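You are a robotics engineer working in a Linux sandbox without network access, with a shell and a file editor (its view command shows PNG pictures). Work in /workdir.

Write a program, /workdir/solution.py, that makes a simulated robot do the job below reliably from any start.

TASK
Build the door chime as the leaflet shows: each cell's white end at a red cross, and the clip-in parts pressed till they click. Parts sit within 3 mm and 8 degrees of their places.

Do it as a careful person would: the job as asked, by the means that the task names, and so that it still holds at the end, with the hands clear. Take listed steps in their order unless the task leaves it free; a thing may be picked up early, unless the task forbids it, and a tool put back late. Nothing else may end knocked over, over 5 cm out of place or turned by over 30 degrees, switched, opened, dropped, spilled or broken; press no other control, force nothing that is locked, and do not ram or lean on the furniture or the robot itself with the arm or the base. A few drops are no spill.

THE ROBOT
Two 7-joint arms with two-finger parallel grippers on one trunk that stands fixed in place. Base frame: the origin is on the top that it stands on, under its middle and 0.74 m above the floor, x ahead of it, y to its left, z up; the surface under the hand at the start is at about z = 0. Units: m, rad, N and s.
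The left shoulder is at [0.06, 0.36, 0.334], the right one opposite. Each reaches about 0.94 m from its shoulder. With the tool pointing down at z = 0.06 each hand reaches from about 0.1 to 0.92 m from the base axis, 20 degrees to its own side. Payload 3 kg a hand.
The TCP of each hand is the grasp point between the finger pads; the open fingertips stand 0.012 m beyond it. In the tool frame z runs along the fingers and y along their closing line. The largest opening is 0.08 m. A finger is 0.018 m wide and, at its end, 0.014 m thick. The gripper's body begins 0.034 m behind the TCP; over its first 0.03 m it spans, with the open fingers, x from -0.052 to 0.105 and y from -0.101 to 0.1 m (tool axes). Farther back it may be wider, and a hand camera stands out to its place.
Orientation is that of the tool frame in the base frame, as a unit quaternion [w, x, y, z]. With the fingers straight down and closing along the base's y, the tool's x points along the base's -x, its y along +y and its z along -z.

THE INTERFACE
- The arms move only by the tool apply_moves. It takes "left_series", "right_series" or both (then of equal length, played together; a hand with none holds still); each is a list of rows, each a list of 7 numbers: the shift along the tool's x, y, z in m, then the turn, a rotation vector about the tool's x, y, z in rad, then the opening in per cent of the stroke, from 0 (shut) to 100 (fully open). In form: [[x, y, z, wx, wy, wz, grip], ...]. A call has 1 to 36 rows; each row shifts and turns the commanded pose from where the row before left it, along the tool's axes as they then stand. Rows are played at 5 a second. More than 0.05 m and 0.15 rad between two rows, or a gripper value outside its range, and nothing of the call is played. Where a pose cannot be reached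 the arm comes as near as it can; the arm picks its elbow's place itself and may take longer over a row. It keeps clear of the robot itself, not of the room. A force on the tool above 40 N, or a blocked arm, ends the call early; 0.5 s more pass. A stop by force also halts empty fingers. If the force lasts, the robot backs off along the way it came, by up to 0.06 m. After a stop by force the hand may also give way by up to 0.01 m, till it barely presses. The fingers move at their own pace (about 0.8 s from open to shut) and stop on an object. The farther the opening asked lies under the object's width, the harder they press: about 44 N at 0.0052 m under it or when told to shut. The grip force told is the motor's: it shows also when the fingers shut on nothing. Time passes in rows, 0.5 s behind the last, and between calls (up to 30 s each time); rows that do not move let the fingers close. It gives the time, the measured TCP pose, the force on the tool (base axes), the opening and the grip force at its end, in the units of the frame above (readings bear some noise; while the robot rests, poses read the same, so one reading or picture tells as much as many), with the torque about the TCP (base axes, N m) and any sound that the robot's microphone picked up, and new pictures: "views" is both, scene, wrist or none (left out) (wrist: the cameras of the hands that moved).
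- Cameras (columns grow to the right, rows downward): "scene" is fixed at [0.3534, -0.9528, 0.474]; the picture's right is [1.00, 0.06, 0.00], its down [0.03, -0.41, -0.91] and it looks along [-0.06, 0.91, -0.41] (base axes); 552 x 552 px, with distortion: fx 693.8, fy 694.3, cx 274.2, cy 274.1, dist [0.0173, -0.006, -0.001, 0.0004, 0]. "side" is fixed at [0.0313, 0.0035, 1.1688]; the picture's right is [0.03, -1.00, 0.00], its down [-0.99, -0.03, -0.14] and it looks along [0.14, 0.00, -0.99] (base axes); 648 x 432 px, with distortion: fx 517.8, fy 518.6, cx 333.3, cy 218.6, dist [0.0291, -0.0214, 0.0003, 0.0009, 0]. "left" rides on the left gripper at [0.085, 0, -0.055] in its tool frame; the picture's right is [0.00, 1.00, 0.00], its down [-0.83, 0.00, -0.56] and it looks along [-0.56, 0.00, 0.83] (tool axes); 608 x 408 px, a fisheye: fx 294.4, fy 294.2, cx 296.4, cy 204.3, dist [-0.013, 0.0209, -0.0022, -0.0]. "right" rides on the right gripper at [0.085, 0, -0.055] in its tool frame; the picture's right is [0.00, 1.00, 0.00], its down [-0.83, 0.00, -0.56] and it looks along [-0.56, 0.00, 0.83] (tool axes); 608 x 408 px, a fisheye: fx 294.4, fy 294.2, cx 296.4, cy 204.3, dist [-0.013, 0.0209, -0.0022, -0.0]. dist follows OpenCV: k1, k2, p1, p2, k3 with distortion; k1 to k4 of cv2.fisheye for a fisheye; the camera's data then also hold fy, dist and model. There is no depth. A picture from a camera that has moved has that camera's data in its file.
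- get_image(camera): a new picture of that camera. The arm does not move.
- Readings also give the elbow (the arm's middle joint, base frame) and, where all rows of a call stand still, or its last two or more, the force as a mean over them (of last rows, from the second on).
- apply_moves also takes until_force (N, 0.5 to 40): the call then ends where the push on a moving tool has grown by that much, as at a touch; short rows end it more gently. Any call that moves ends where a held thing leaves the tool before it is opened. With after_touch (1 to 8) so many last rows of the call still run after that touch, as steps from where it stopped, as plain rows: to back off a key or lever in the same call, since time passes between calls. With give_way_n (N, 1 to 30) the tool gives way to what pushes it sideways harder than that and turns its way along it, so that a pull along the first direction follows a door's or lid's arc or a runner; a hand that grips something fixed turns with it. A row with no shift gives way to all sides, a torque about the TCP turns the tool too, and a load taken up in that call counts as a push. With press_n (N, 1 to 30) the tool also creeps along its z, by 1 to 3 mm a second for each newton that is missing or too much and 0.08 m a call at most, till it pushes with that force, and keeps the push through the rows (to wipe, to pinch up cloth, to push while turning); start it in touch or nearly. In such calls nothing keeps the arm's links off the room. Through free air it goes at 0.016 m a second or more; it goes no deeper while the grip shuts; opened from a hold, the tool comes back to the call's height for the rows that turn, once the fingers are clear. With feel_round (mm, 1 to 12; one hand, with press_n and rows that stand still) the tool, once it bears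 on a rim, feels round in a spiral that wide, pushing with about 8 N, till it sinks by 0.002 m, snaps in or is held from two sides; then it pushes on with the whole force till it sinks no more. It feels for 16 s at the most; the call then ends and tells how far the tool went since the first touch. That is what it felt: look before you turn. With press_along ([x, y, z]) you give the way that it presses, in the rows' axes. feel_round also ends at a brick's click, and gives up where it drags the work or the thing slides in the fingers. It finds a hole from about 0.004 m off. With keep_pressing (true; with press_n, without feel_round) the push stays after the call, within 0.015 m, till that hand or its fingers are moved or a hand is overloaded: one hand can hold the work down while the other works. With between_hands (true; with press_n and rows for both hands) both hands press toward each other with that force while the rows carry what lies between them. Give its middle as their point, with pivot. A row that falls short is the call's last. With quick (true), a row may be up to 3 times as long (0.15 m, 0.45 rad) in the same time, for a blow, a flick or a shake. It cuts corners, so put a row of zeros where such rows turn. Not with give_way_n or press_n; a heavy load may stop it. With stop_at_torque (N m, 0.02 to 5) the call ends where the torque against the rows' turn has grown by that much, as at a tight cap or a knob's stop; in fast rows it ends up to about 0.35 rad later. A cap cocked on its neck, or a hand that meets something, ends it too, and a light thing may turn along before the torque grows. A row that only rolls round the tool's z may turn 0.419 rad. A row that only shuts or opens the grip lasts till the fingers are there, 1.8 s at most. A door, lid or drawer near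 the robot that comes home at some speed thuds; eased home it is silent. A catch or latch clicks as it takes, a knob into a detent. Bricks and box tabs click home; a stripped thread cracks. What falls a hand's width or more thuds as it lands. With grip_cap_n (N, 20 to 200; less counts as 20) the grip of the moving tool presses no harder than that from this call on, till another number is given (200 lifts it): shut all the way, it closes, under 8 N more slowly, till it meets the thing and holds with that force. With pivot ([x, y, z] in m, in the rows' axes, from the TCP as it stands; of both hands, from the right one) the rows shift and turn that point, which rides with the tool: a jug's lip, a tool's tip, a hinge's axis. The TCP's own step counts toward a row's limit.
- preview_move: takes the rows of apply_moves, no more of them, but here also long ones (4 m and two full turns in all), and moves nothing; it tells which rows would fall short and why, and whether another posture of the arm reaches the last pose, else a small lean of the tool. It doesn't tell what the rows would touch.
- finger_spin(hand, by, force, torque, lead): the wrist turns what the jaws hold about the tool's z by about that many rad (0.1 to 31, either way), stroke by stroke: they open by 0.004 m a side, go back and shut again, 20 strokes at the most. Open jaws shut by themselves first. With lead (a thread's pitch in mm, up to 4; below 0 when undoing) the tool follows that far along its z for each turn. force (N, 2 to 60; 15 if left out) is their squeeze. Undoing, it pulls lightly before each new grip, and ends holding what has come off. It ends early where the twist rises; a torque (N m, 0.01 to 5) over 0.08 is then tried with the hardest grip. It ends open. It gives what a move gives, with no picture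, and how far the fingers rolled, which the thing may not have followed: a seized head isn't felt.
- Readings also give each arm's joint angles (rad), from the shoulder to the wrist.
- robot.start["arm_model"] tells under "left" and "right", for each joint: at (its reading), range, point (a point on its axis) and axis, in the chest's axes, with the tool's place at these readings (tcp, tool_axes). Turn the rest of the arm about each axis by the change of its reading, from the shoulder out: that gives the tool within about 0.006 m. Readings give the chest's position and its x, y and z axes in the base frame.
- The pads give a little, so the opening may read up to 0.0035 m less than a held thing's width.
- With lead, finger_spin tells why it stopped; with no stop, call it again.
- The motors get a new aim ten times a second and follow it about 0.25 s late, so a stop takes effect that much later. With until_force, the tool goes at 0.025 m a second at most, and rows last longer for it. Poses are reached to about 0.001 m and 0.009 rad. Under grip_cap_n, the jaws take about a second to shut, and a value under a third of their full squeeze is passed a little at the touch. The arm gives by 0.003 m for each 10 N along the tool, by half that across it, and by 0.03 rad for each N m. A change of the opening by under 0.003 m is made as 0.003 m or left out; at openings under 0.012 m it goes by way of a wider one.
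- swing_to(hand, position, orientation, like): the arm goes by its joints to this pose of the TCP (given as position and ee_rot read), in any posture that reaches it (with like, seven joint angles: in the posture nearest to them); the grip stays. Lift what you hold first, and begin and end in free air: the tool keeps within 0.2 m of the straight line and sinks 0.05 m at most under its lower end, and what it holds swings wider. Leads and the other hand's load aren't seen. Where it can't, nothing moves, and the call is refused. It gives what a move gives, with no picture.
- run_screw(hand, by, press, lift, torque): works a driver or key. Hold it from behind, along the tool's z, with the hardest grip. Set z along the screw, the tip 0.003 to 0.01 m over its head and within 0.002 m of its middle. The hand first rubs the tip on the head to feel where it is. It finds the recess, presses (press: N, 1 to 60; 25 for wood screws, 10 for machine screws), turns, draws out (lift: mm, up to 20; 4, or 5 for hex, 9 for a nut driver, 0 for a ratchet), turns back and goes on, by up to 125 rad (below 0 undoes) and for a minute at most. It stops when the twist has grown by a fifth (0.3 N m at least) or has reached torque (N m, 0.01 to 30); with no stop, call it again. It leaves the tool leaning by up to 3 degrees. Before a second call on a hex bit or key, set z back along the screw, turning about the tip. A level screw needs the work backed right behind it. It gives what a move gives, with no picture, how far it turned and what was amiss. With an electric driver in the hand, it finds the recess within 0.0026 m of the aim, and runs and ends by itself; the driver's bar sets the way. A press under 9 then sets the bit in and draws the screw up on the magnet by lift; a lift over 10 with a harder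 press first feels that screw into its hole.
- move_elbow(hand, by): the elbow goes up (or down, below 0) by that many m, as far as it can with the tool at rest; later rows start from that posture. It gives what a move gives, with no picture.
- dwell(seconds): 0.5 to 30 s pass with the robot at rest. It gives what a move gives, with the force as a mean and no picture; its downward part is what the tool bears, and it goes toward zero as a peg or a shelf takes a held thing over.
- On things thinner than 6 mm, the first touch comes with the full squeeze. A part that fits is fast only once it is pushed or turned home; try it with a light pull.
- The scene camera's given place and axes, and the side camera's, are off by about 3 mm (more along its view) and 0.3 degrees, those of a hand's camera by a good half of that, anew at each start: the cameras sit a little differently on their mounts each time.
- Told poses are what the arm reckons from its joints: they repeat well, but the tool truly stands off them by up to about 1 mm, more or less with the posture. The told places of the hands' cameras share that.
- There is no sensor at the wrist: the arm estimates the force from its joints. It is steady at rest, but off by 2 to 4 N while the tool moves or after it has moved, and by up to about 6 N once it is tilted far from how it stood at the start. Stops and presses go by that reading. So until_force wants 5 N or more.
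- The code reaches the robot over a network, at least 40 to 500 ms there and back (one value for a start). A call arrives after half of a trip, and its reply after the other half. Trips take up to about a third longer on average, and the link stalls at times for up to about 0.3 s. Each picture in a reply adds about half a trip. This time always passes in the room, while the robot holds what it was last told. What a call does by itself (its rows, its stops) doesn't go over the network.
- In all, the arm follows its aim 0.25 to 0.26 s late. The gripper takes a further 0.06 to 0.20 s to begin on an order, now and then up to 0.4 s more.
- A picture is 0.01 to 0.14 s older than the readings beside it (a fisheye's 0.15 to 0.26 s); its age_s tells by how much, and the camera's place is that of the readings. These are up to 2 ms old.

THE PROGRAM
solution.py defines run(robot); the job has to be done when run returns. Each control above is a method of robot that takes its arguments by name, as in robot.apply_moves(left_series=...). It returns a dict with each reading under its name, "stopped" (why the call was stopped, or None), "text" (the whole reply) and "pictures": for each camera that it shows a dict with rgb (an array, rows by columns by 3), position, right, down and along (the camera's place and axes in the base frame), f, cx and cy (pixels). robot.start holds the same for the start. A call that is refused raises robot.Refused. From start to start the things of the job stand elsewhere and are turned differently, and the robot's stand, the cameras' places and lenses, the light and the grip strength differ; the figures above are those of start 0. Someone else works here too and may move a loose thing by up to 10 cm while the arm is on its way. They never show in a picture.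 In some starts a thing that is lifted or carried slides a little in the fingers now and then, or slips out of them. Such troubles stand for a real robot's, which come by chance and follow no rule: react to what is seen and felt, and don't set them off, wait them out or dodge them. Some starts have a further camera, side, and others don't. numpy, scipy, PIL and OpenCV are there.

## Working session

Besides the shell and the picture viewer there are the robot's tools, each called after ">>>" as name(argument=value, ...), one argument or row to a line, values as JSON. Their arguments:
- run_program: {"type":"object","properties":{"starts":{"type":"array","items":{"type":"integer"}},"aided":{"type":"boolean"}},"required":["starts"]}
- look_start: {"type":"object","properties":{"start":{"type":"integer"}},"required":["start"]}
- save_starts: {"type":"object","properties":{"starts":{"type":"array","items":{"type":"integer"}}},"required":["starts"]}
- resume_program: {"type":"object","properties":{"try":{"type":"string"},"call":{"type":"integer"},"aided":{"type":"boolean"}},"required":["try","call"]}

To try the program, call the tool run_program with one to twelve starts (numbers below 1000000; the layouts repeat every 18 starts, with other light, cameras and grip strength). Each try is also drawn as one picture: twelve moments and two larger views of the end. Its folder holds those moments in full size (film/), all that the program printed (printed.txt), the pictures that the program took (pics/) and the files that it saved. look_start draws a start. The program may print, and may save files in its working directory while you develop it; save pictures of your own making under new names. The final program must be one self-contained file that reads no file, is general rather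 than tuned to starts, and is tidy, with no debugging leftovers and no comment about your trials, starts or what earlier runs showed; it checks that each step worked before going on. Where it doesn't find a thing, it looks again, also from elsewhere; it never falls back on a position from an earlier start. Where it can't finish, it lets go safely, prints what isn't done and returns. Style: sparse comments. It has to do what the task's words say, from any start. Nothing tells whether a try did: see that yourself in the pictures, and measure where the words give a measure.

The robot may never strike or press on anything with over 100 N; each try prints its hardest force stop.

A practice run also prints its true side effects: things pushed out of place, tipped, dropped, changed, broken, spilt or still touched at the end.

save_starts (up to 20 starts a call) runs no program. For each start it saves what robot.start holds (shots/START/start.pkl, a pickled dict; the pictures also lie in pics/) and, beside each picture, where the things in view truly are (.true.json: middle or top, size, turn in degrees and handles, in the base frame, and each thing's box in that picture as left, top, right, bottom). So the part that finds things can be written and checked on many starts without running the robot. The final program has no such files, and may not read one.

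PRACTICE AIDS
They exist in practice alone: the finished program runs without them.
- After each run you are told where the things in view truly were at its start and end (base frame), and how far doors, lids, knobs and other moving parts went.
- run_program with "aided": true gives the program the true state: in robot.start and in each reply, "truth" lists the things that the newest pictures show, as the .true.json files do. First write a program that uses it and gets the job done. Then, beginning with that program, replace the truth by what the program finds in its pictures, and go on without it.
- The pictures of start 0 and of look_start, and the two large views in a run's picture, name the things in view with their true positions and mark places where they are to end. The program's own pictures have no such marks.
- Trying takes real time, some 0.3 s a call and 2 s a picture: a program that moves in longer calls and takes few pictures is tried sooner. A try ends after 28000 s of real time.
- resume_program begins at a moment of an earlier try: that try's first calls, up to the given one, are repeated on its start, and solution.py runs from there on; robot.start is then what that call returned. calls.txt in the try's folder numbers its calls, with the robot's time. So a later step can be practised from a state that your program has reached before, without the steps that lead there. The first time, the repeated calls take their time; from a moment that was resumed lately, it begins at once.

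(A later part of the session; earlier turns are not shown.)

```bash
cd /workdir; export OMP_NUM_THREADS=1; python - <<'E'
p='src/d_arm.py'; s=open(p).read()
s=s.replace("UNTWISTED = np.array([9, 1.6, 1.7, 9, 1.9, 9, 9])\n","")
s=s.replace("np.clip(np.sort(self.angles(np.transpose(model[\"range\"])), 0), -UNTWISTED, UNTWISTED)","np.sort(self.angles(np.transpose(model[\"range\"])), 0)")
s=s.replace('''class Chain:''','''def twist(angles):
    """Above 0 where the elbow is swung far out or the wrist is turned over."""
    return (np.abs(angles[..., [1, 2, 4]]) - (1.5, 1.6, 1.8)).max(-1)


class Chain:''')
open(p,'w').write(s)
p='src/e_room.py'; s=open(p).read()
s=s.replace('''    """What one arm has to keep clear of: small things in detail and in bulk, large things, and the other arm."""

    def __init__(self, chain, detail, bulk, large, other_links):
        self.chain, self.other = chain, spheres(other_links[None])[0]
''','''    """What one arm has to keep clear of: small things in detail and in bulk, large things, and the other arm.

    A plan keeps more in hand than the move needs: slack at the joints' ends, and spare room round the links."""

    def __init__(self, chain, detail, bulk, large, other_links, planning):
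        self.chain, self.other = chain, spheres(other_links[None])[0]
        self.slack, self.spare = (0.07, 0.01) if planning else (0.035, 0.006)
''')
s=s.replace("for gaps in (things, other, own, tool)], 0) - 0.008","for gaps in (things, other, own, tool)], 0) - self.spare")
open(p,'w').write(s)
p='src/h_bench.py'; s=open(p).read()
s=s.replace("def room(self, arm, without=None, parked=False):","def room(self, arm, without=None, planning=False):")
s=s.replace("other.chain.links(other.parking if parked else other.angles))","other.chain.links(other.parking if planning else other.angles), planning)")
s=s.replace('''        costs = 0.4 * np.linalg.norm(self.free - near, axis=1) + strain - 3 * np.minimum(clearance, 0.13)
''','''        cramped = np.maximum(0.2 - TRUNK.distances(self.free + 0.02 * EZ).min(1), 0)
        costs = 0.4 * np.linalg.norm(self.free - near, axis=1) + strain + 3 * cramped - 3 * np.minimum(clearance, 0.13)
''')
open(p,'w').write(s)
p='src/f_move.py'; s=open(p).read()
s=s.replace("SLACK = 0.07\n","")
s=s.replace("slack = np.minimum(SLACK, chain.slack(starts) - 0.01)","slack = np.minimum(room.slack, chain.slack(starts) - 0.01)")
a=s.index("def entries("); b=s.index("def joint_route(")
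s=s[:a]+'''def entries(room, goal, rise, hand, near=HOME, easy=False, every=3):
    """Postures above the goal, by at least the rise, from which the arm can go straight down to it.

    easy: only such as are neither twisted nor hemmed in."""
    chain = room.chain
    angles = chain.postures(goal)
    angles = angles[(chain.slack(angles) > room.slack + 0.04) & ~(easy & (twist(angles) > 0))]
    if not len(angles):
        return []
    poses = line(goal, shifted(goal, (rise + 0.09) * EZ))
    poses = poses[:np.argmin(np.r_[room.tool_gaps(poses, hand) > 0, False])]
    needed = max(np.sum(poses[:, 2, 3] < goal[2, 3] + rise), 1)
    gaps = room.arm_gaps(angles, hand)
    costs = (np.abs(angles - near) + np.abs(angles - HOME) * [1, 0, 2, 0, 1, 0, 0.3]).sum(1)
    costs -= 8 * np.minimum(chain.slack(angles), 0.3) + 80 * np.minimum(gaps, 0.04)
    roomy = (gaps > 0.01) & (twist(angles) <= 0)
    for chosen in [roomy, ~roomy & (gaps > 2 * MM)][:2 - easy]:
        starts = angles[chosen][np.argsort(costs[chosen])[::every]]
        if len(starts) and len(poses) >= needed:
            found = [path[count - 1] for path, count in zip(*trace(room, starts, poses, hand, 0.15)) if count >= needed]
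            if found:
                return found
    return []


'''+s[b:]
s=s.replace('''def joint_route(room, start, goals, hand, load, random):
    """Postures to swing through, found by growing trees from both ends."""
    chain = room.chain
    tightest = room.tool_gaps(chain.links(np.array([start, goals[0]]))[:, 7], load).min()
''','''def joint_route(room, start, goals, hand, load, random, direct=True):
    """Postures to swing through, found by growing trees from both ends."""
    chain, goals = room.chain, goals[::len(goals) // 6 + 1]
    tightest = room.tool_gaps(chain.links(np.array([start, goals[0]]))[:, 7], load).min()
''')
s=s.replace('''    for goal in goals[:4]:
        if free(start, goal):
            return [goal]
    trees = [[[start]], [[goal] for goal in goals[:4]]]
    for attempt in range(600):''','''    for goal in goals[:3 * direct]:
        if free(start, goal):
            return [goal]
    trees = [[[start]], [[goal] for goal in goals]]
    for attempt in range(1000):''')
s=s.replace('''        via = np.clip(branch[-1] + random.uniform(0, 0.7, 7) * (aim - branch[-1]), chain.low + 0.2, chain.high - 0.2)
''','''        share = random.uniform(0, 0.7, 7) * (1 if attempt < 60 else random.uniform(0.1, 1))
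        via = np.clip(branch[-1] + share * (aim - branch[-1]), chain.low + 0.1, chain.high - 0.1)
''')
s=s.replace('''            except self.robot.Refused:
                return stride''','''            except self.robot.Refused as refusal:
                note('   refused', self.side, self.angles.round(2).tolist(), posture.round(2).tolist(), refusal)
                return stride''')
s=s.replace('''        for level in (0.19, 0.3, 0.4):''','''        for level in (0.19, 0.3, 0.4, 0.4):''')
s=s.replace('''*self.boxes(), self.random) if goals else None''','''*self.boxes(), self.random, level < 0.4) if goals else None''')
s=s.replace('''                if trace(room, self.angles[None], whole, hand)[1][0] == len(whole):
''','''                (path,), (count,) = trace(room, self.angles[None], whole, hand)
                if count == len(whole) and (twist(path).max() < 0.2 or gap(self.pose, hover)[0] < 0.11):
''')
s=s.replace("entries(room, goal, rise, self.boxes()[0], self.angles))","entries(room, goal, rise, self.boxes()[0], self.angles, every=1))")
open(p,'w').write(s)
p='src/i_plan.py'; s=open(p).read()
s=s.replace('''shunned: (arm, tool pose) pairs that are not to be used."""

    def __init__(self, bench, part, shunned=()):
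        self.bench, self.part, self.kind, self.shunned = bench, part, part.kind, shunned
        self.rooms = {arm: bench.room(arm, part, parked=True) for arm in bench.arms}''','''shunned: (arm, tool pose) pairs that are not to be used; easy: in easy postures only."""

    def __init__(self, bench, part, shunned=(), easy=False):
        self.bench, self.part, self.kind, self.shunned, self.easy = bench, part, part.kind, shunned, easy
        self.rooms = {arm: bench.room(arm, part, planning=True) for arm in bench.arms}''')
s=s.replace("len(self.reached) < 1500 and len(entries(room, tool, RISE, hand)) > 0","len(self.reached) < (300 if self.easy else 1500) and len(entries(room, tool, RISE, hand, easy=self.easy)) > 0")
open(p,'w').write(s)
p='src/j_work.py'; s=open(p).read()
s=s.replace("parked=True","planning=True")
s=s.replace("and entries(room, tool, 0.0, hand)):","and entries(room, tool, 0.0, hand, easy=True)):")
s=s.replace('''        for avoided in [shunned, ()][not shunned:]:
            planner = Planner(self, part, avoided)''','''        for avoided, easy in [(shunned, True), (shunned, False), ((), False)][:2 + bool(shunned)]:
            planner = Planner(self, part, avoided, easy)''')
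open(p,'w').write(s)
p='pt.py'; s=open(p).read()
s=s.replace("pl=Planner(b,part); m=pl.toward(place); n+=1","pl=Planner(b,part,easy=True); m=pl.toward(place); n+=1\n            if not m: pl=Planner(b,part); m=pl.toward(place); out.append('*')")
open(p,'w').write(s)
E
(python pt.py l "range(0,18,2)" > /tmp/a.txt 2>&1 & python pt.py l "range(1,18,2)" > /tmp/b.txt 2>&1; wait); sort -n /tmp/a.txt /tmp/b.txt
```

```text
0 3 2 3 1 1 2 4 * FAIL:short resonator@[113. 238.] d133 move 1 seatings 8 3 * FAIL:bar mount@[293. 220.] d272 move 1 seatings 0 3 4 1 1  cpu 15
1 2 3 2 1 1 1 * * 3 3 3 * * 3 2 3 * 1 1  cpu 206
2 3 2 * * * 3 * 1 1 * 1 3 3 * * 3 3 3 3 1 1  cpu 212
3 2 3 2 1 1 1 3 3 3 3 2 3 1 1  cpu 6
4 2 2 2 1 1 2 4 3 3 3 3 3 1 1  cpu 7
5 2 3 3 1 1 1 * * 3 2 3 * * 2 3 3 * 1 1  cpu 176
6 3 2 3 1 1 2 4 3 3 3 3 3 1 1  cpu 7
7 2 3 3 1 1 1 3 2 3 3 2 2 1 1  cpu 6
8 3 2 * * * 3 * 1 1 * * 2 3 2 * * 3 3 3 3 1 1  cpu 155
9 2 2 3 1 1 1 3 2 3 3 3 3 1 1  cpu 7
10 3 3 3 1 1 1 3 3 * * 3 * FAIL:bar mount@[380. 388.] d321 move 1 seatings 0 3 3 1 1  cpu 72
11 3 3 3 1 * 1 * 1 3 3 3 2 3 2 1 1  cpu 43
12 3 2 3 1 1 1 4 3 3 3 3 3 1 1  cpu 7
13 2 3 3 1 1 1 3 3 3 3 2 3 1 1  cpu 6
14 2 2 3 1 1 2 3 3 3 3 2 2 1 1  cpu 7
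15 3 3 3 1 1 1 3 3 3 3 3 3 1 1  cpu 7
16 3 3 3 1 1 1 3 3 3 3 3 3 1 1  cpu 8
17 3 3 3 1 1 2 3 3 3 3 3 3 1 1  cpu 6
```

```bash
cd /workdir; export OMP_NUM_THREADS=1; cat > x.py <<'E'
from pt import *
for s in (10,0):
  b=bench(s); print(b.plate[:3,3])
  for k,pl in STEPS[:9]:
    p=[p for p in b.loose if p.kind is k][0]; b.loose.remove(p); b.seated.append((k,pl))
  k,place=STEPS[9]; part=[p for p in b.loose if p.kind is k][0]
  P=Planner(b,part); print([(m.arm.side) for m in P.seatings(place)])
  for arm in b.arms:
   ch=arm.chain; room=P.rooms[arm]
   for g in seat_grips(k):
    T=b.plate@place@g.pose; h=hand_boxes(g.width+.004); G=h.carried(T[None])
    q=ch.postures(T); q=q[ch.slack(q)>.11]; gaps=room.arm_gaps(q,h) if len(q) else np.array([-1])
    near=[(j,round(G.gaps(room.detail[[j]]).min()*1e3,1)) for j in range(len(room.detail.centres)) if G.gaps(room.detail[[j]]).min()<.0005]
    print(arm.side,T[:3,3],T[:3,0],'hand %.1f'%(1e3*G.gaps(room.detail).min()),len(q),'%.0f'%(gaps.max()*1e3),[(room.detail.centres[j]*1e3).round() for j,_ in near][:2])
E
python x.py
```

```text
[ 0.24 -0.03  0.01]
['left', 'right', 'left', 'right', 'left', 'right', 'left', 'right']
left [0.19 0.03 0.03] [1. 0. 0.] hand -1.5 49 58 [array([245.,  49.,  27.]), array([245.,  -3.,  27.])]
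left [0.19 0.03 0.03] [-1. -0.  0.] hand -1.5 48 59 [array([245.,  49.,  27.]), array([245.,  -3.,  27.])]
left [0.2  0.03 0.03] [1. 0. 0.] hand -4.5 51 59 [array([245.,  49.,  27.]), array([245.,  -3.,  27.])]
left [0.19 0.03 0.03] [-1. -0.  0.] hand 1.5 48 59 []
left [0.19 0.03 0.03] [1. 0. 0.] hand 1.5 50 55 []
left [0.2  0.03 0.03] [-1. -0.  0.] hand -4.5 50 59 [array([245.,  49.,  27.]), array([245.,  -3.,  27.])]
right [0.19 0.03 0.03] [1. 0. 0.] hand -1.5 33 58 [array([245.,  49.,  27.]), array([245.,  -3.,  27.])]
right [0.19 0.03 0.03] [-1. -0.  0.] hand -1.5 29 59 [array([245.,  49.,  27.]), array([245.,  -3.,  27.])]
right [0.2  0.03 0.03] [1. 0. 0.] hand -4.5 33 59 [array([245.,  49.,  27.]), array([245.,  -3.,  27.])]
right [0.19 0.03 0.03] [-1. -0.  0.] hand 1.5 29 59 []
right [0.19 0.03 0.03] [1. 0. 0.] hand 1.5 34 55 []
right [0.2  0.03 0.03] [-1. -0.  0.] hand -4.5 29 59 [array([245.,  49.,  27.]), array([245.,  -3.,  27.])]
[0.24 0.02 0.01]
['right', 'left', 'right', 'left', 'right', 'left', 'right', 'left']
left [0.19 0.08 0.03] [1. 0. 0.] hand -1.5 57 58 [array([245.,  99.,  27.]), array([245.,  47.,  27.])]
left [0.19 0.08 0.03] [-1. -0.  0.] hand -1.5 61 59 [array([245.,  99.,  27.]), array([245.,  47.,  27.])]
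left [0.2  0.08 0.03] [1. 0. 0.] hand -4.5 59 59 [array([245.,  99.,  27.]), array([245.,  47.,  27.])]
left [0.19 0.08 0.03] [-1. -0.  0.] hand 1.5 61 59 []
left [0.19 0.08 0.03] [1. 0. 0.] hand 1.5 56 55 []
left [0.2  0.08 0.03] [-1. -0.  0.] hand -4.5 64 59 [array([245.,  99.,  27.]), array([245.,  47.,  27.])]
right [0.19 0.08 0.03] [1. 0. 0.] hand -1.5 34 58 [array([245.,  99.,  27.]), array([245.,  47.,  27.])]
right [0.19 0.08 0.03] [-1. -0.  0.] hand -1.5 30 56 [array([245.,  99.,  27.]), array([245.,  47.,  27.])]
right [0.2  0.08 0.03] [1. 0. 0.] hand -4.5 33 59 [array([245.,  99.,  27.]), array([245.,  47.,  27.])]
right [0.19 0.08 0.03] [-1. -0.  0.] hand 1.5 30 53 []
right [0.19 0.08 0.03] [1. 0. 0.] hand 1.5 34 55 []
right [0.2  0.08 0.03] [-1. -0.  0.] hand -4.5 29 59 [array([245.,  99.,  27.]), array([245.,  47.,  27.])]
```

```bash
cd /workdir; ./lg.sh runs/017_start36/log.txt | awk '$1>825 && $1<1010' | grep -v -E "push|touch|plate|hold" | head -50; python show.py 017_start36 76 77 78 79 80 81
```

```text
 836.9 inspect short resonator <short resonator (0 1 0) 0.93 0.241 0.139 False>   [v082] r
 836.9 move short resonator right (112.0 237.6 10.0 mm) (0 1 0) -> (498.5 -434.7 10.1 mm) (0 1 0) False
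 844.6     ! travel raised no way for the right arm   [v086] r
 844.6 PRINT no way for the right arm; trying again
 847.4     ! swing_clear raised no way for the right arm
 847.4     noway goals 5 [0.56, 0.6, 0.83, -2.19, -0.33, 2.76, -0.83] (121.7 232.0 124.1 mm)
 847.4     ! travel raised no way for the right arm
 847.4     ! look raised no way for the right arm
 847.4 move short resonator left (112.0 237.6 10.0 mm) (0 1 0) -> (458.5 525.3 10.1 mm) (0 1 0) False
 875.9     ! swing_clear raised no way for the left arm
 875.9     noway goals 9 [-1.39, 0.15, 0.54, -2.77, 2.72, 3.55, 0.08] (148.5 187.0 92.6 mm)
 875.9     ! travel raised no way for the left arm
 875.9 PRINT no way for the left arm; trying again
 928.8 inspect short resonator None   [v088] r
 928.8 PRINT the short resonator is not where it was; trying again
 953.9 inspect short resonator <short resonator (0 1 0) 1 0.398 0.177 False>   [v089] r
 953.9 move short resonator right (173.8 238.1 10.1 mm) (0 1 0) -> (498.5 -434.7 10.1 mm) (0 1 0) False
 964.8 locate [-1.1 -0.3 -0.0 mm | -0.0 -0.0 -0.2 deg] 0.826   [v090] r
 966.3 at part [1.4 1.0 56.1 mm | 0.3 -0.2 -0.1 deg]
 966.3 PRINT the fingers met something on their way to the short resonator; trying again
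 994.4 inspect short resonator <short resonator (0 1 0) 0.991 0.395 0.168 False>   [v092] r
 994.4 move short resonator left (173.0 238.5 10.1 mm) (0 1 0) -> (458.5 525.3 10.1 mm) (0 1 0) False
```

View /workdir/v/a.png

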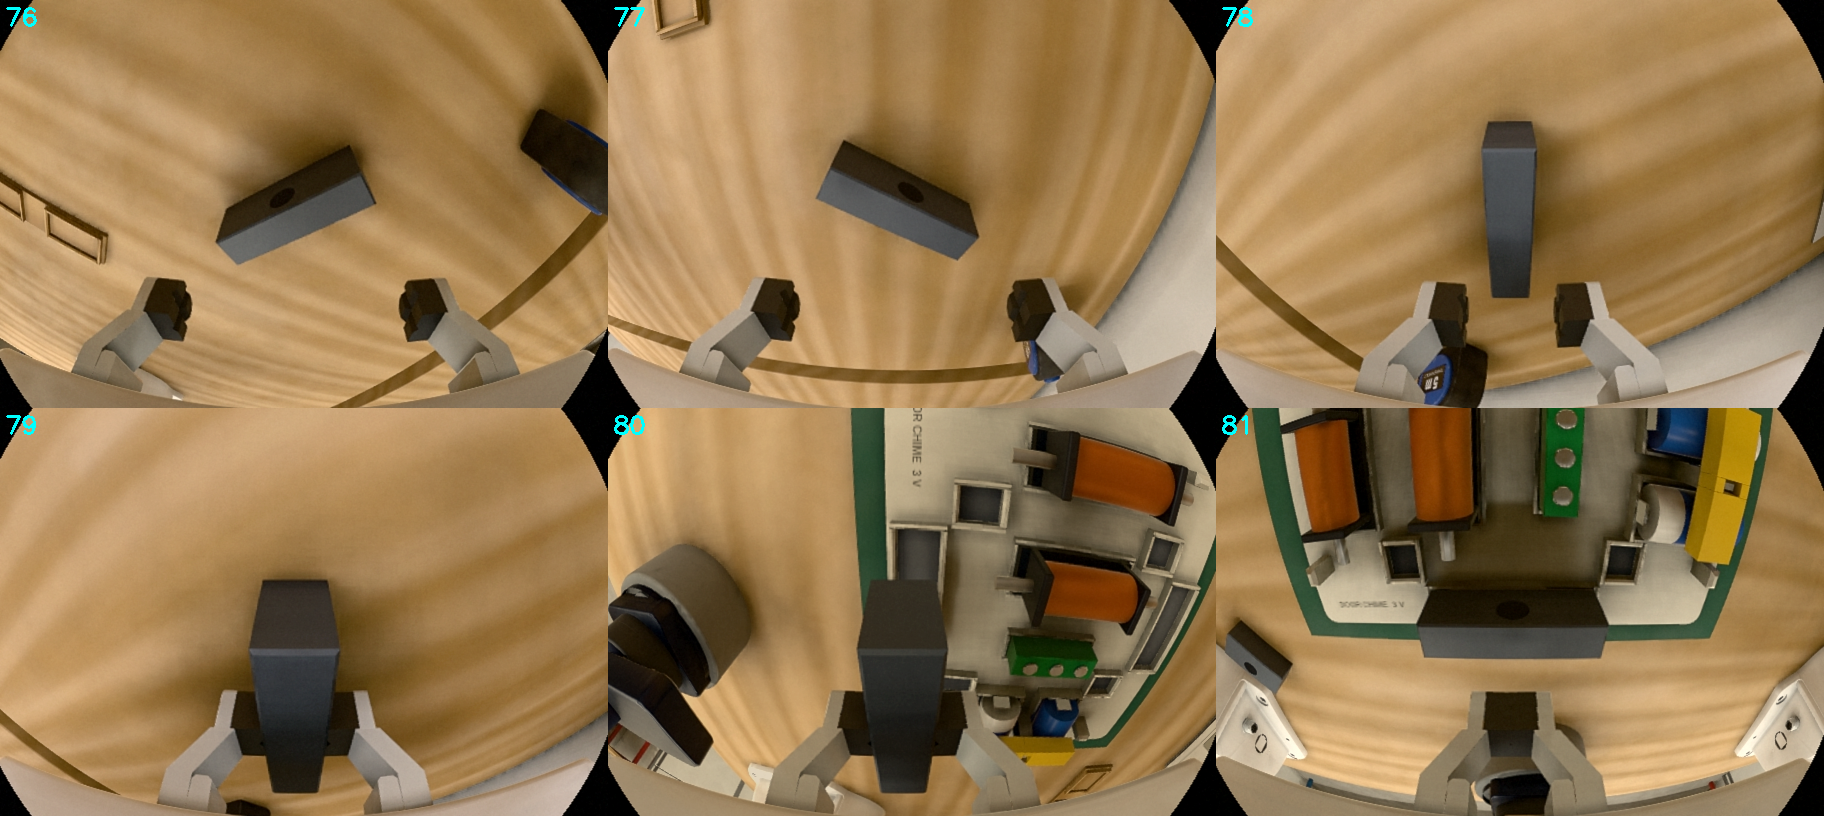

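```bash
cd /workdir; export OMP_NUM_THREADS=1; cat > x.py <<'E'
from pt import *
b=bench(0)
for k,pl in STEPS[:7]:
    p=[p for p in b.loose if p.kind is k][0]; b.loose.remove(p); b.seated.append((k,pl))
k,place=STEPS[7]; part=[p for p in b.loose if p.kind is k][0]; print(part.pose)
print([(p.kind.name,(p.centre*1e3).round()) for p in b.loose],b.plate[:3,3])
P=Planner(b,part); rows=[]
for skew in SKEWS:
  for g in shifting_grips(k,tuple(up_axis(part.pose)),skew):
    T=part.pose@g.pose; h=hand_boxes(g.opening); G=h.carried(T[None])
    for arm in b.arms:
        room=P.rooms[arm]; ch=arm.chain; hg=G.gaps(room.detail).min()
        if hg<-.012: continue
        q=ch.postures(T); q=q[ch.slack(q)>.11]; gaps=room.arm_gaps(q,h) if len(q) else np.array([-1])
        rows.append((min(hg,gaps.max()),hg,gaps.max(),arm.side,skew,g.width,G.gaps(TRUNK).min(),len(entries(room,T,RISE,h)),q[gaps.argmax()] if len(q) else 0))
rows.sort(key=lambda r:-r[0])
for r in rows[:25]: print('%.1f hand %.1f arm %.1f'%(r[0]*1e3,r[1]*1e3,r[2]*1e3),r[3:5],'%.3f trunk %.1f'%(r[5],r[6]*1e3),*r[7:])
E
python x.py
```

```text
[[-0.73  0.   -0.68  0.12]
 [-0.68  0.    0.73  0.23]
 [ 0.    1.    0.    0.01]
 [ 0.    0.    0.    1.  ]]
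[('bar mount', array([381., 185.,   8.])), ('bar mount', array([293., 220.,   8.])), ('bar mount', array([207., 310.,   8.])), ('bar mount', array([232., 410.,   8.])), ('long tone bar', array([350., 305.,  19.])), ('short resonator', array([113., 238.,  10.])), ('short tone bar', array([400., 305.,  19.]))] [0.24 0.02 0.01]
1.2 hand 1.2 arm 18.3 ('right', (-35, 15, 0)) 0.062 trunk 21.2 5 [-2.54 -0.93 -2.37 -2.1   0.08  2.93 -1.55]
-1.3 hand -1.3 arm 1.2 ('left', (35, 30, -9)) 0.034 trunk 13.4 0 [ 0.52  1.37 -1.16 -2.92  1.5   1.38 -0.46]
-1.3 hand -1.3 arm 1.2 ('right', (35, 30, -9)) 0.034 trunk 13.4 0 [-2.29 -0.78 -2.61 -2.01 -2.44  2.9  -0.83]
-1.8 hand -1.8 arm 16.1 ('right', (-35, 30, 0)) 0.034 trunk 5.2 7 [-2.46 -0.86 -2.41 -2.08 -2.22  2.64  1.92]
-3.0 hand -3.0 arm 27.3 ('right', (-35, 0, 0)) 0.062 trunk 37.9 7 [-2.47 -0.88 -2.38 -2.16  0.45  3.15 -1.63]
-3.8 hand -3.8 arm 14.2 ('right', (-35, 30, -9)) 0.034 trunk 1.2 0 [ 2.44  1.01 -0.72 -1.96  2.18  3.07 -1.39]
-5.0 hand -5.0 arm 26.1 ('right', (-35, -15, 0)) 0.062 trunk 34.5 4 [ 0.83  0.95  0.46 -1.75 -2.41  3.34  1.43]
-5.2 hand -5.2 arm 6.6 ('left', (-20, -15, 0)) 0.062 trunk 18.3 0 [ 2.56 -0.59  2.39 -2.81 -2.19  3.53 -1.19]
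-5.2 hand -5.2 arm 6.6 ('right', (-20, -15, 0)) 0.062 trunk 18.3 0 [-2.27 -0.79 -2.67 -2.11 -0.71  3.05 -0.18]
-11.8 hand -11.8 arm -8.8 ('left', (-20, 0, 0)) 0.062 trunk 17.7 0 [-1.3   0.52  0.48 -2.8   2.32  3.47  0.83]
-11.8 hand -11.8 arm -8.8 ('right', (-20, 0, 0)) 0.062 trunk 17.7 0 [-2.33 -0.82 -2.58 -2.09 -0.48  2.96 -0.66]
-13.1 hand -11.3 arm -13.1 ('left', (-20, 30, 0)) 0.034 trunk -4.6 0 [-1.06  0.55 -0.65 -2.88 -1.97  3.56 -1.03]
-13.1 hand -11.3 arm -13.1 ('right', (-20, 30, 0)) 0.034 trunk -4.6 0 [ 1.35  0.68  0.02 -2.09 -1.11  3.09  1.19]
-15.0 hand -10.1 arm -15.0 ('right', (-20, 15, 0)) 0.062 trunk 11.7 0 [-2.37 -0.83 -2.53 -2.06 -0.33  2.85 -1.07]
-15.0 hand -10.1 arm -15.0 ('left', (-20, 15, 0)) 0.062 trunk 11.7 0 [ 1.79 -0.56 -2.48 -2.89  1.97  3.56  1.07]
-19.0 hand -2.8 arm -19.0 ('left', (52, 15, 0)) 0.062 trunk 20.9 0 [-1.07  0.35  0.14 -2.88 -0.45  2.29  0.1 ]
-19.0 hand -2.8 arm -19.0 ('right', (52, 15, 0)) 0.062 trunk 20.9 0 [ 0.27  1.3   0.99 -2.09 -0.24  2.9   1.59]
-19.0 hand 6.7 arm -19.0 ('left', (52, -15, 0)) 0.062 trunk 34.3 0 [-0.25  0.49 -0.65 -2.83  0.46  2.22 -0.38]
-19.0 hand 6.7 arm -19.0 ('right', (52, -15, 0)) 0.062 trunk 34.3 0 [ 0.67  0.92  0.77 -1.96  2.24  2.94 -0.1 ]
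-19.1 hand 2.5 arm -19.1 ('left', (52, 0, 0)) 0.062 trunk 31.5 0 [-0.13  0.48 -0.64 -2.86  0.33  2.28 -0.38]
-19.1 hand 2.5 arm -19.1 ('right', (52, 0, 0)) 0.062 trunk 31.5 0 [ 0.34  1.25  1.02 -2.18  0.34  3.24  1.27]
-24.4 hand -11.8 arm -24.4 ('left', (52, 15, 0)) 0.034 trunk -5.0 0 [ 0.08 -0.79 -2.27 -2.87 -0.68  2.25  0.83]
-25.7 hand -11.8 arm -25.7 ('right', (52, 15, 0)) 0.034 trunk -5.0 0 [-0.39 -1.4   2.16 -1.94  2.75  3.    1.92]
-34.1 hand 7.4 arm -34.1 ('right', (52, 30, 0)) 0.034 trunk 12.6 0 [-2.49 -0.89 -2.36 -2.18 -2.71  2.37 -0.83]
-34.1 hand 7.4 arm -34.1 ('left', (52, 30, 0)) 0.034 trunk 12.6 0 [ 0.1   1.27 -1.09 -2.74  1.3   1.34 -0.71]
```

```bash
cd /workdir; export OMP_NUM_THREADS=1; cat > x.py <<'E'
from pt import *
import base64,zlib
S.TRUNK_BERTH=trunk(0.0)
Q=[]
for s,name,xy in [(0,'short resonator',(113,238)),(3,'bar mount',(127,261)),(8,'coil',(132,-469)),(16,'bar mount',(145,251)),(0,'terminal block',(148,-245)),(2,'short resonator',(146,243))]:
    b=bench(s); part=min(b.loose,key=lambda p:np.linalg.norm(p.centre[:2]*1e3-xy)); k=part.kind; assert k.name==name
    b.loose=[part]; P=Planner(b,part); rows=[]
    for skew in SKEWS:
      for g in shifting_grips(k,tuple(up_axis(part.pose)),skew):
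        T=part.pose@g.pose; h=hand_boxes(g.opening); G=h.carried(T[None]); hg=G.gaps(TRUNK).min()
        if hg<.008: continue
        for arm in b.arms:
            room=P.rooms[arm]; room.spare=-.025; ch=arm.chain
            q=ch.postures(T); q=q[ch.slack(q)>.1]
            if not len(q): continue
            ga=room.arm_gaps(q,h).max()
            if ga>0: rows.append(dict(s=s,name=name,side=arm.side,skew=skew,T=T,opening=g.opening,hg=hg,ga=ga-.025,width=g.width))
    rows.sort(key=lambda r:-min(r['hg']-.02,r['ga'])); print(s,name,len(rows)); Q+=rows[:12]+rows[12::max(len(rows)//25,1)][:24]
print(len(Q)); pickle.dump(Q,open('/tmp/Q.pkl','wb'))
blob=repr([(q['side'],q['T'].round(5).tolist(),float(q['opening'])) for q in Q])
open('exp/e9.py','w').write('''

def run(robot):
    import time, pickle
    b = Builder(robot); data = []
    for arm in b.arms: arm.draw_back()
    for arm in b.arms: b.park(arm)
    for side, T, opening in %s:
        arm = b.arms[side == 'right']; out = []
        for tool in (np.array(T), shifted(np.array(T), 0.05 * EZ)):
            t = time.time()
            out.append(robot.preview_move(**{side + '_series': [[*step_between(np.eye(4), inverse(arm.pose) @ tool).tolist(), opening / 0.0008]]})['text'])
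            if 'no clear' in out[-1]: break
        data.append(out)
    pickle.dump(data, open('prev.pkl', 'wb'))
'''%blob)
E
python x.py;  ./build.sh exp/log.py exp/e9.py
```

```text
0 short resonator 24
3 bar mount 42
8 coil 14
16 bar mount 41
0 terminal block 52
2 short resonator 63
178
2000 solution.py
```

>>> run_program(
  starts=[3],
  aided=true,
)

```text
start 3: the program ran to its end; ended at 42 s after 276 calls; force stops 0; side effects: none; picture: runs/019_start3/film.png
truly, at the start (base frame, m): long tone bar middle [0.45, 0.305, 0.019], turned -90.0 degrees; short tone bar middle [0.5, 0.305, 0.019], turned -90.0 degrees; chime cell middle [0.472, -0.197, 0.017], turned 180.0 degrees; chime cell middle [0.472, -0.283, 0.017], turned 180.0 degrees; bar mount middle [0.127, 0.261, 0.008], turned -29.0 degrees; bar mount middle [0.491, 0.091, 0.008], turned -169.0 degrees; bar mount middle [0.253, 0.226, 0.008], turned 150.0 degrees; bar mount middle [0.491, 0.181, 0.008], turned 109.0 degrees; long resonator middle [0.516, 0.013, 0.01], turned 173.0 degrees; short resonator middle [0.387, 0.312, 0.01], turned 122.0 degrees; striker coil middle [0.379, -0.423, 0.012], turned -95.0 degrees; striker coil middle [0.295, -0.282, 0.012], turned 150.0 degrees; terminal block middle [0.376, -0.36, 0.007], turned -102.0 degrees; cell strap middle [0.309, -0.184, 0.006], turned -89.0 degrees; door chime leaflet middle [0.696, 0.052, 0.133], turned -90.0 degrees; chime back plate middle [0.345, 0.02, 0.022], turned -90.0 degrees
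truly, at the end (base frame, m): long tone bar middle [0.45, 0.305, 0.019], turned -90.0 degrees; short tone bar middle [0.5, 0.305, 0.019], turned -90.0 degrees; chime cell middle [0.472, -0.197, 0.017], turned 180.0 degrees; chime cell middle [0.472, -0.283, 0.017], turned 180.0 degrees; bar mount middle [0.127, 0.261, 0.008], turned -29.0 degrees; bar mount middle [0.491, 0.091, 0.008], turned -169.0 degrees; bar mount middle [0.253, 0.226, 0.008], turned 150.0 degrees; bar mount middle [0.491, 0.181, 0.008], turned 109.0 degrees; long resonator middle [0.516, 0.013, 0.01], turned 173.0 degrees; short resonator middle [0.387, 0.312, 0.01], turned 122.0 degrees; striker coil middle [0.379, -0.423, 0.012], turned -95.0 degrees; striker coil middle [0.295, -0.282, 0.012], turned 150.0 degrees; terminal block middle [0.376, -0.36, 0.007], turned -102.0 degrees; cell strap middle [0.309, -0.184, 0.006], turned -89.0 degrees
```

```bash
cd /workdir; export OMP_NUM_THREADS=1; cat > x.py <<'E'
import pickle,numpy as np
Q=pickle.load(open('/tmp/Q.pkl','rb')); D=pickle.load(open('runs/019_start3/prev.pkl','rb'))
def cls(t): return 'K' if 'every row' in t else 'o' if 'another posture' in t else '-'
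last=None
for q,d in zip(Q,D):
    if (q['s'],q['name'])!=last: last=(q['s'],q['name']); print('\n',last)
    print('  %s%s w%.0f h%.0f a%.0f %s'%(q['side'][0],str(q['skew']).replace(' ',''),q['width']*1e3,q['hg']*1e3,q['ga']*1e3,''.join(map(cls,d))),end=';')
E
python x.py
```

```text
 (0, 'short resonator')
  l(-35,0,0) w62 h38 a37 oo;  r(-35,0,0) w62 h38 a37 oo;  l(-35,-15,0) w62 h34 a36 o-;  r(-35,-15,0) w62 h34 a36 oo;  r(-35,15,0) w62 h21 a34 o-;  l(-20,-15,0) w62 h18 a30 -;  r(-20,-15,0) w62 h18 a23 -;  l(-20,0,0) w62 h18 a22 -;  r(-20,0,0) w62 h18 a7 -;  l(35,30,-9) w34 h13 a11 oo;  r(35,30,-9) w34 h13 a11 o-;  l(-20,15,0) w62 h12 a21 -;  r(-20,15,0) w62 h12 a1 -;  l(52,15,0) w62 h21 a-9 o-;  r(52,15,0) w62 h21 a-9 K-;  l(52,-15,0) w62 h34 a-9 oo;  r(52,-15,0) w62 h34 a-9 oo;  l(52,0,0) w62 h32 a-9 oo;  r(52,0,0) w62 h32 a-9 oo;  l(35,-15,0) w62 h10 a1 -;  r(35,-15,0) w62 h10 a1 -;  r(35,15,0) w62 h10 a-2 -;  r(52,30,0) w34 h13 a-24 oo;  l(52,30,0) w34 h13 a-24 oo;
 (3, 'bar mount')
  l(52,-15,-9) w18 h27 a10 -;  r(52,-15,-9) w18 h27 a10 -;  r(-35,-15,0) w18 h26 a34 -;  r(-35,-15,9) w18 h26 a33 -;  l(52,-15,0) w18 h26 a9 -;  r(52,-15,0) w18 h26 a9 -;  l(52,-15,9) w18 h25 a8 -;  r(52,-15,9) w18 h25 a8 -;  r(-35,0,0) w18 h21 a30 -;  l(52,0,9) w18 h19 a-1 -;  r(52,0,9) w18 h19 a-1 -;  l(52,0,-9) w18 h19 a2 -;  r(52,0,-9) w18 h19 a2 -;  l(52,0,0) w18 h19 a-1 -;  r(52,0,0) w18 h19 a-1 -;  l(-20,-15,-9) w18 h19 a15 -;  r(-20,-15,-9) w18 h19 a2 -;  l(-20,-15,9) w18 h18 a14 -;  r(-20,-15,9) w18 h18 a9 -;  l(-20,-15,0) w18 h17 a17 -;  r(-20,-15,0) w18 h17 a5 -;  r(-35,-30,0) w18 h17 a35 oo;  l(-20,0,-9) w18 h16 a18 -;  r(-20,0,-9) w18 h16 a-2 -;  r(52,-30,0) w18 h17 a-4 -;  l(52,-30,0) w18 h17 a-4 -;  r(-35,0,-9) w18 h14 a25 -;  r(-35,0,9) w18 h14 a23 -;  l(52,15,9) w18 h13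 a-2 -;  r(52,15,9) w18 h13 a-2 -;  l(-20,-30,0) w18 h13 a16 -;  r(-20,-30,0) w18 h13 a9 -;  r(-35,15,-9) w18 h12 a22 -;  l(52,15,0) w18 h12 a2 -;  r(52,15,0) w18 h12 a2 -;  r(35,15,9) w18 h12 a-2 -;
 (8, 'coil')
  r(52,-30,9) w32 h32 a29 KK;  r(52,-30,0) w32 h30 a22 KK;  r(-35,-30,-9) w32 h30 a46 KK;  r(52,-30,-9) w32 h30 a15 KK;  r(52,-15,9) w32 h29 a33 KK;  r(52,0,0) w52 h25 a29 KK;  r(52,-15,0) w32 h24 a20 KK;  r(-20,-30,-9) w32 h22 a29 oo;  r(52,-15,-9) w32 h21 a9 K-;  r(35,-30,9) w32 h19 a6 KK;  r(-20,0,0) w52 h16 a26 oo;  r(-20,-30,0) w32 h15 a21 oo;  r(-20,-30,9) w32 h14 a13 -;  r(52,0,9) w32 h10 a18 -;
 (16, 'bar mount')
  l(-35,-15,0) w23 h40 a47 oo;  r(-35,-15,0) w23 h40 a47 oo;  l(52,0,0) w23 h34 a21 o-;  r(52,0,0) w23 h34 a21 KK;  r(52,-15,0) w23 h40 a9 KK;  l(52,-15,0) w23 h40 a9 oK;  r(-35,0,0) w23 h28 a40 oo;  r(-35,30,0) w18 h24 a46 oo;  l(52,15,0) w23 h23 a19 o-;  r(52,15,0) w23 h23 a19 K-;  l(-20,-15,0) w23 h23 a30 -;  r(-20,-15,0) w23 h23 a16 -;  r(52,30,0) w18 h27 a1 oo;  l(52,30,0) w18 h27 a1 oo;  l(-20,0,-9) w23 h20 a29 oo;  r(-20,0,-9) w23 h20 a13 oo;  l(35,15,-9) w18 h18 a15 -;  r(35,15,-9) w18 h18 a15 o-;  l(52,15,9) w18 h18 a7 o-;  l(-20,0,0) w23 h18 a24 -;  r(-20,0,0) w23 h18 a8 -;  r(35,30,0) w18 h17 a2 -;  r(35,0,0) w23 h17 a4 -;  l(-20,0,9) w23 h16 a16 -;  r(-20,0,9) w23 h16 a3 -;  l(35,-15,0) w23 h15 a0 -;  r(35,-15,0) w23 h15 a0 -;  l(52,15,0) w18 h17 a-6 o-;  l(20,15,-9) w18 h12 a7 -;  r(20,15,-9) w18 h12 a7 -;  l(-20,15,9) w18 h12 a16 -;  r(-20,15,9) w18 h12 a11 -;  l(20,0,9) w23 h11 a-2 -;  r(20,0,9) w23 h11 a-2 -;  l(52,15,-9) w18 h25 a-9 -;  l(0,-15,-9) w23 h10 a-5 -;
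 (0, 'terminal block')
  l(-35,0,0) w22 h40 a53 oo;  l(-35,15,0) w22 h40 a48 oo;  l(-35,-15,0) w22 h40 a58 oo;  l(-35,-30,0) w22 h40 a58 oo;  l(-20,-30,0) w22 h34 a23 oo;  r(-20,-30,0) w22 h34 a40 oo;  l(-20,-15,0) w22 h33 a29 oo;  r(-20,-15,0) w22 h33 a40 oo;  l(35,-15,0) w22 h32 a15 -;  l(-20,0,0) w22 h32 a37 oo;  r(-20,0,0) w22 h32 a42 oo;  l(35,-30,0) w22 h30 a15 KK;  r(35,-30,0) w22 h30 a15 oo;  r(-20,15,0) w22 h30 a39 oo;  l(35,30,0) w22 h28 a11 -;  r(35,30,0) w22 h28 a6 -;  r(52,-30,0) w22 h40 a4 KK;  l(35,15,0) w22 h20 a6 -;  r(0,-15,-9) w22 h17 a2 -;  l(-20,30,0) w22 h14 a15 oo;  r(0,15,9) w22 h13 a3 -;  r(35,0,0) w22 h23 a-8 -;  l(52,30,0) w22 h36 a-9 oo;  l(52,0,0) w22 h40 a-9 oK;  l(52,15,0) w22 h32 a-9 oo;  l(52,-15,0) w22 h40 a-9 KK;  r(0,0,0) w22 h10 a4 -;  r(0,0,9) w22 h10 a6 -;  r(0,-15,9) w22 h9 a-5 -;  l(0,-30,9) w22 h15 a-18 -;  l(0,0,9) w22 h10 a-22 -;  r(-35,0,0) w22 h40 a-24 oo;
 (2, 'short resonator')
  l(52,-15,0) w34 h40 a34 KK;  r(52,-15,0) w34 h40 a34 KK;  l(-35,-30,0) w34 h40 a52 oo;  r(-35,-30,0) w34 h40 a54 oo;  l(52,-30,0) w34 h40 a34 KK;  r(52,-30,0) w34 h40 a34 KK;  l(52,-15,9) w34 h40 a33 KK;  r(52,-15,9) w34 h40 a33 KK;  r(-35,-30,9) w34 h40 a52 oo;  l(52,-15,-9) w34 h39 a24 oo;  r(52,-15,-9) w34 h39 a24 KK;  l(-35,15,0) w62 h38 a55 oo;  r(-35,15,0) w62 h38 a55 oo;  r(52,15,0) w62 h38 a34 oo;  r(35,-30,9) w34 h34 a21 KK;  r(35,-30,0) w34 h29 a13 KK;  r(-20,-30,0) w34 h29 a19 oo;  r(-20,-30,9) w34 h28 a14 oo;  r(-20,15,0) w62 h27 a30 oo;  r(-35,0,0) w62 h26 a55 oo;  r(35,-15,0) w34 h24 a19 KK;  r(35,-15,9) w34 h24 a27 K-;  r(-20,-30,-9) w34 h23 a18 oo;  r(-35,-15,-9) w34 h21 a25 -;  r(35,0,0) w62 h21 a6 -;  r(20,-30,9) w34 h21 a6 -;  r(35,15,0) w62 h21 a10 -;  r(52,0,0) w62 h20 a27 oo;  r(-20,0,0) w62 h16 a14 oo;  l(0,15,9) w62 h13 a-6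 -;  r(-20,-15,0) w34 h12 a11 oo;  l(20,-15,0) w34 h11 a7 -;  r(-35,-15,0) w62 h11 a40 oo;  l(-20,-15,-9) w34 h10 a10 -;  l(0,15,0) w62 h10 a-4 -;  r(20,-15,9) w34 h10 a10 -;
```

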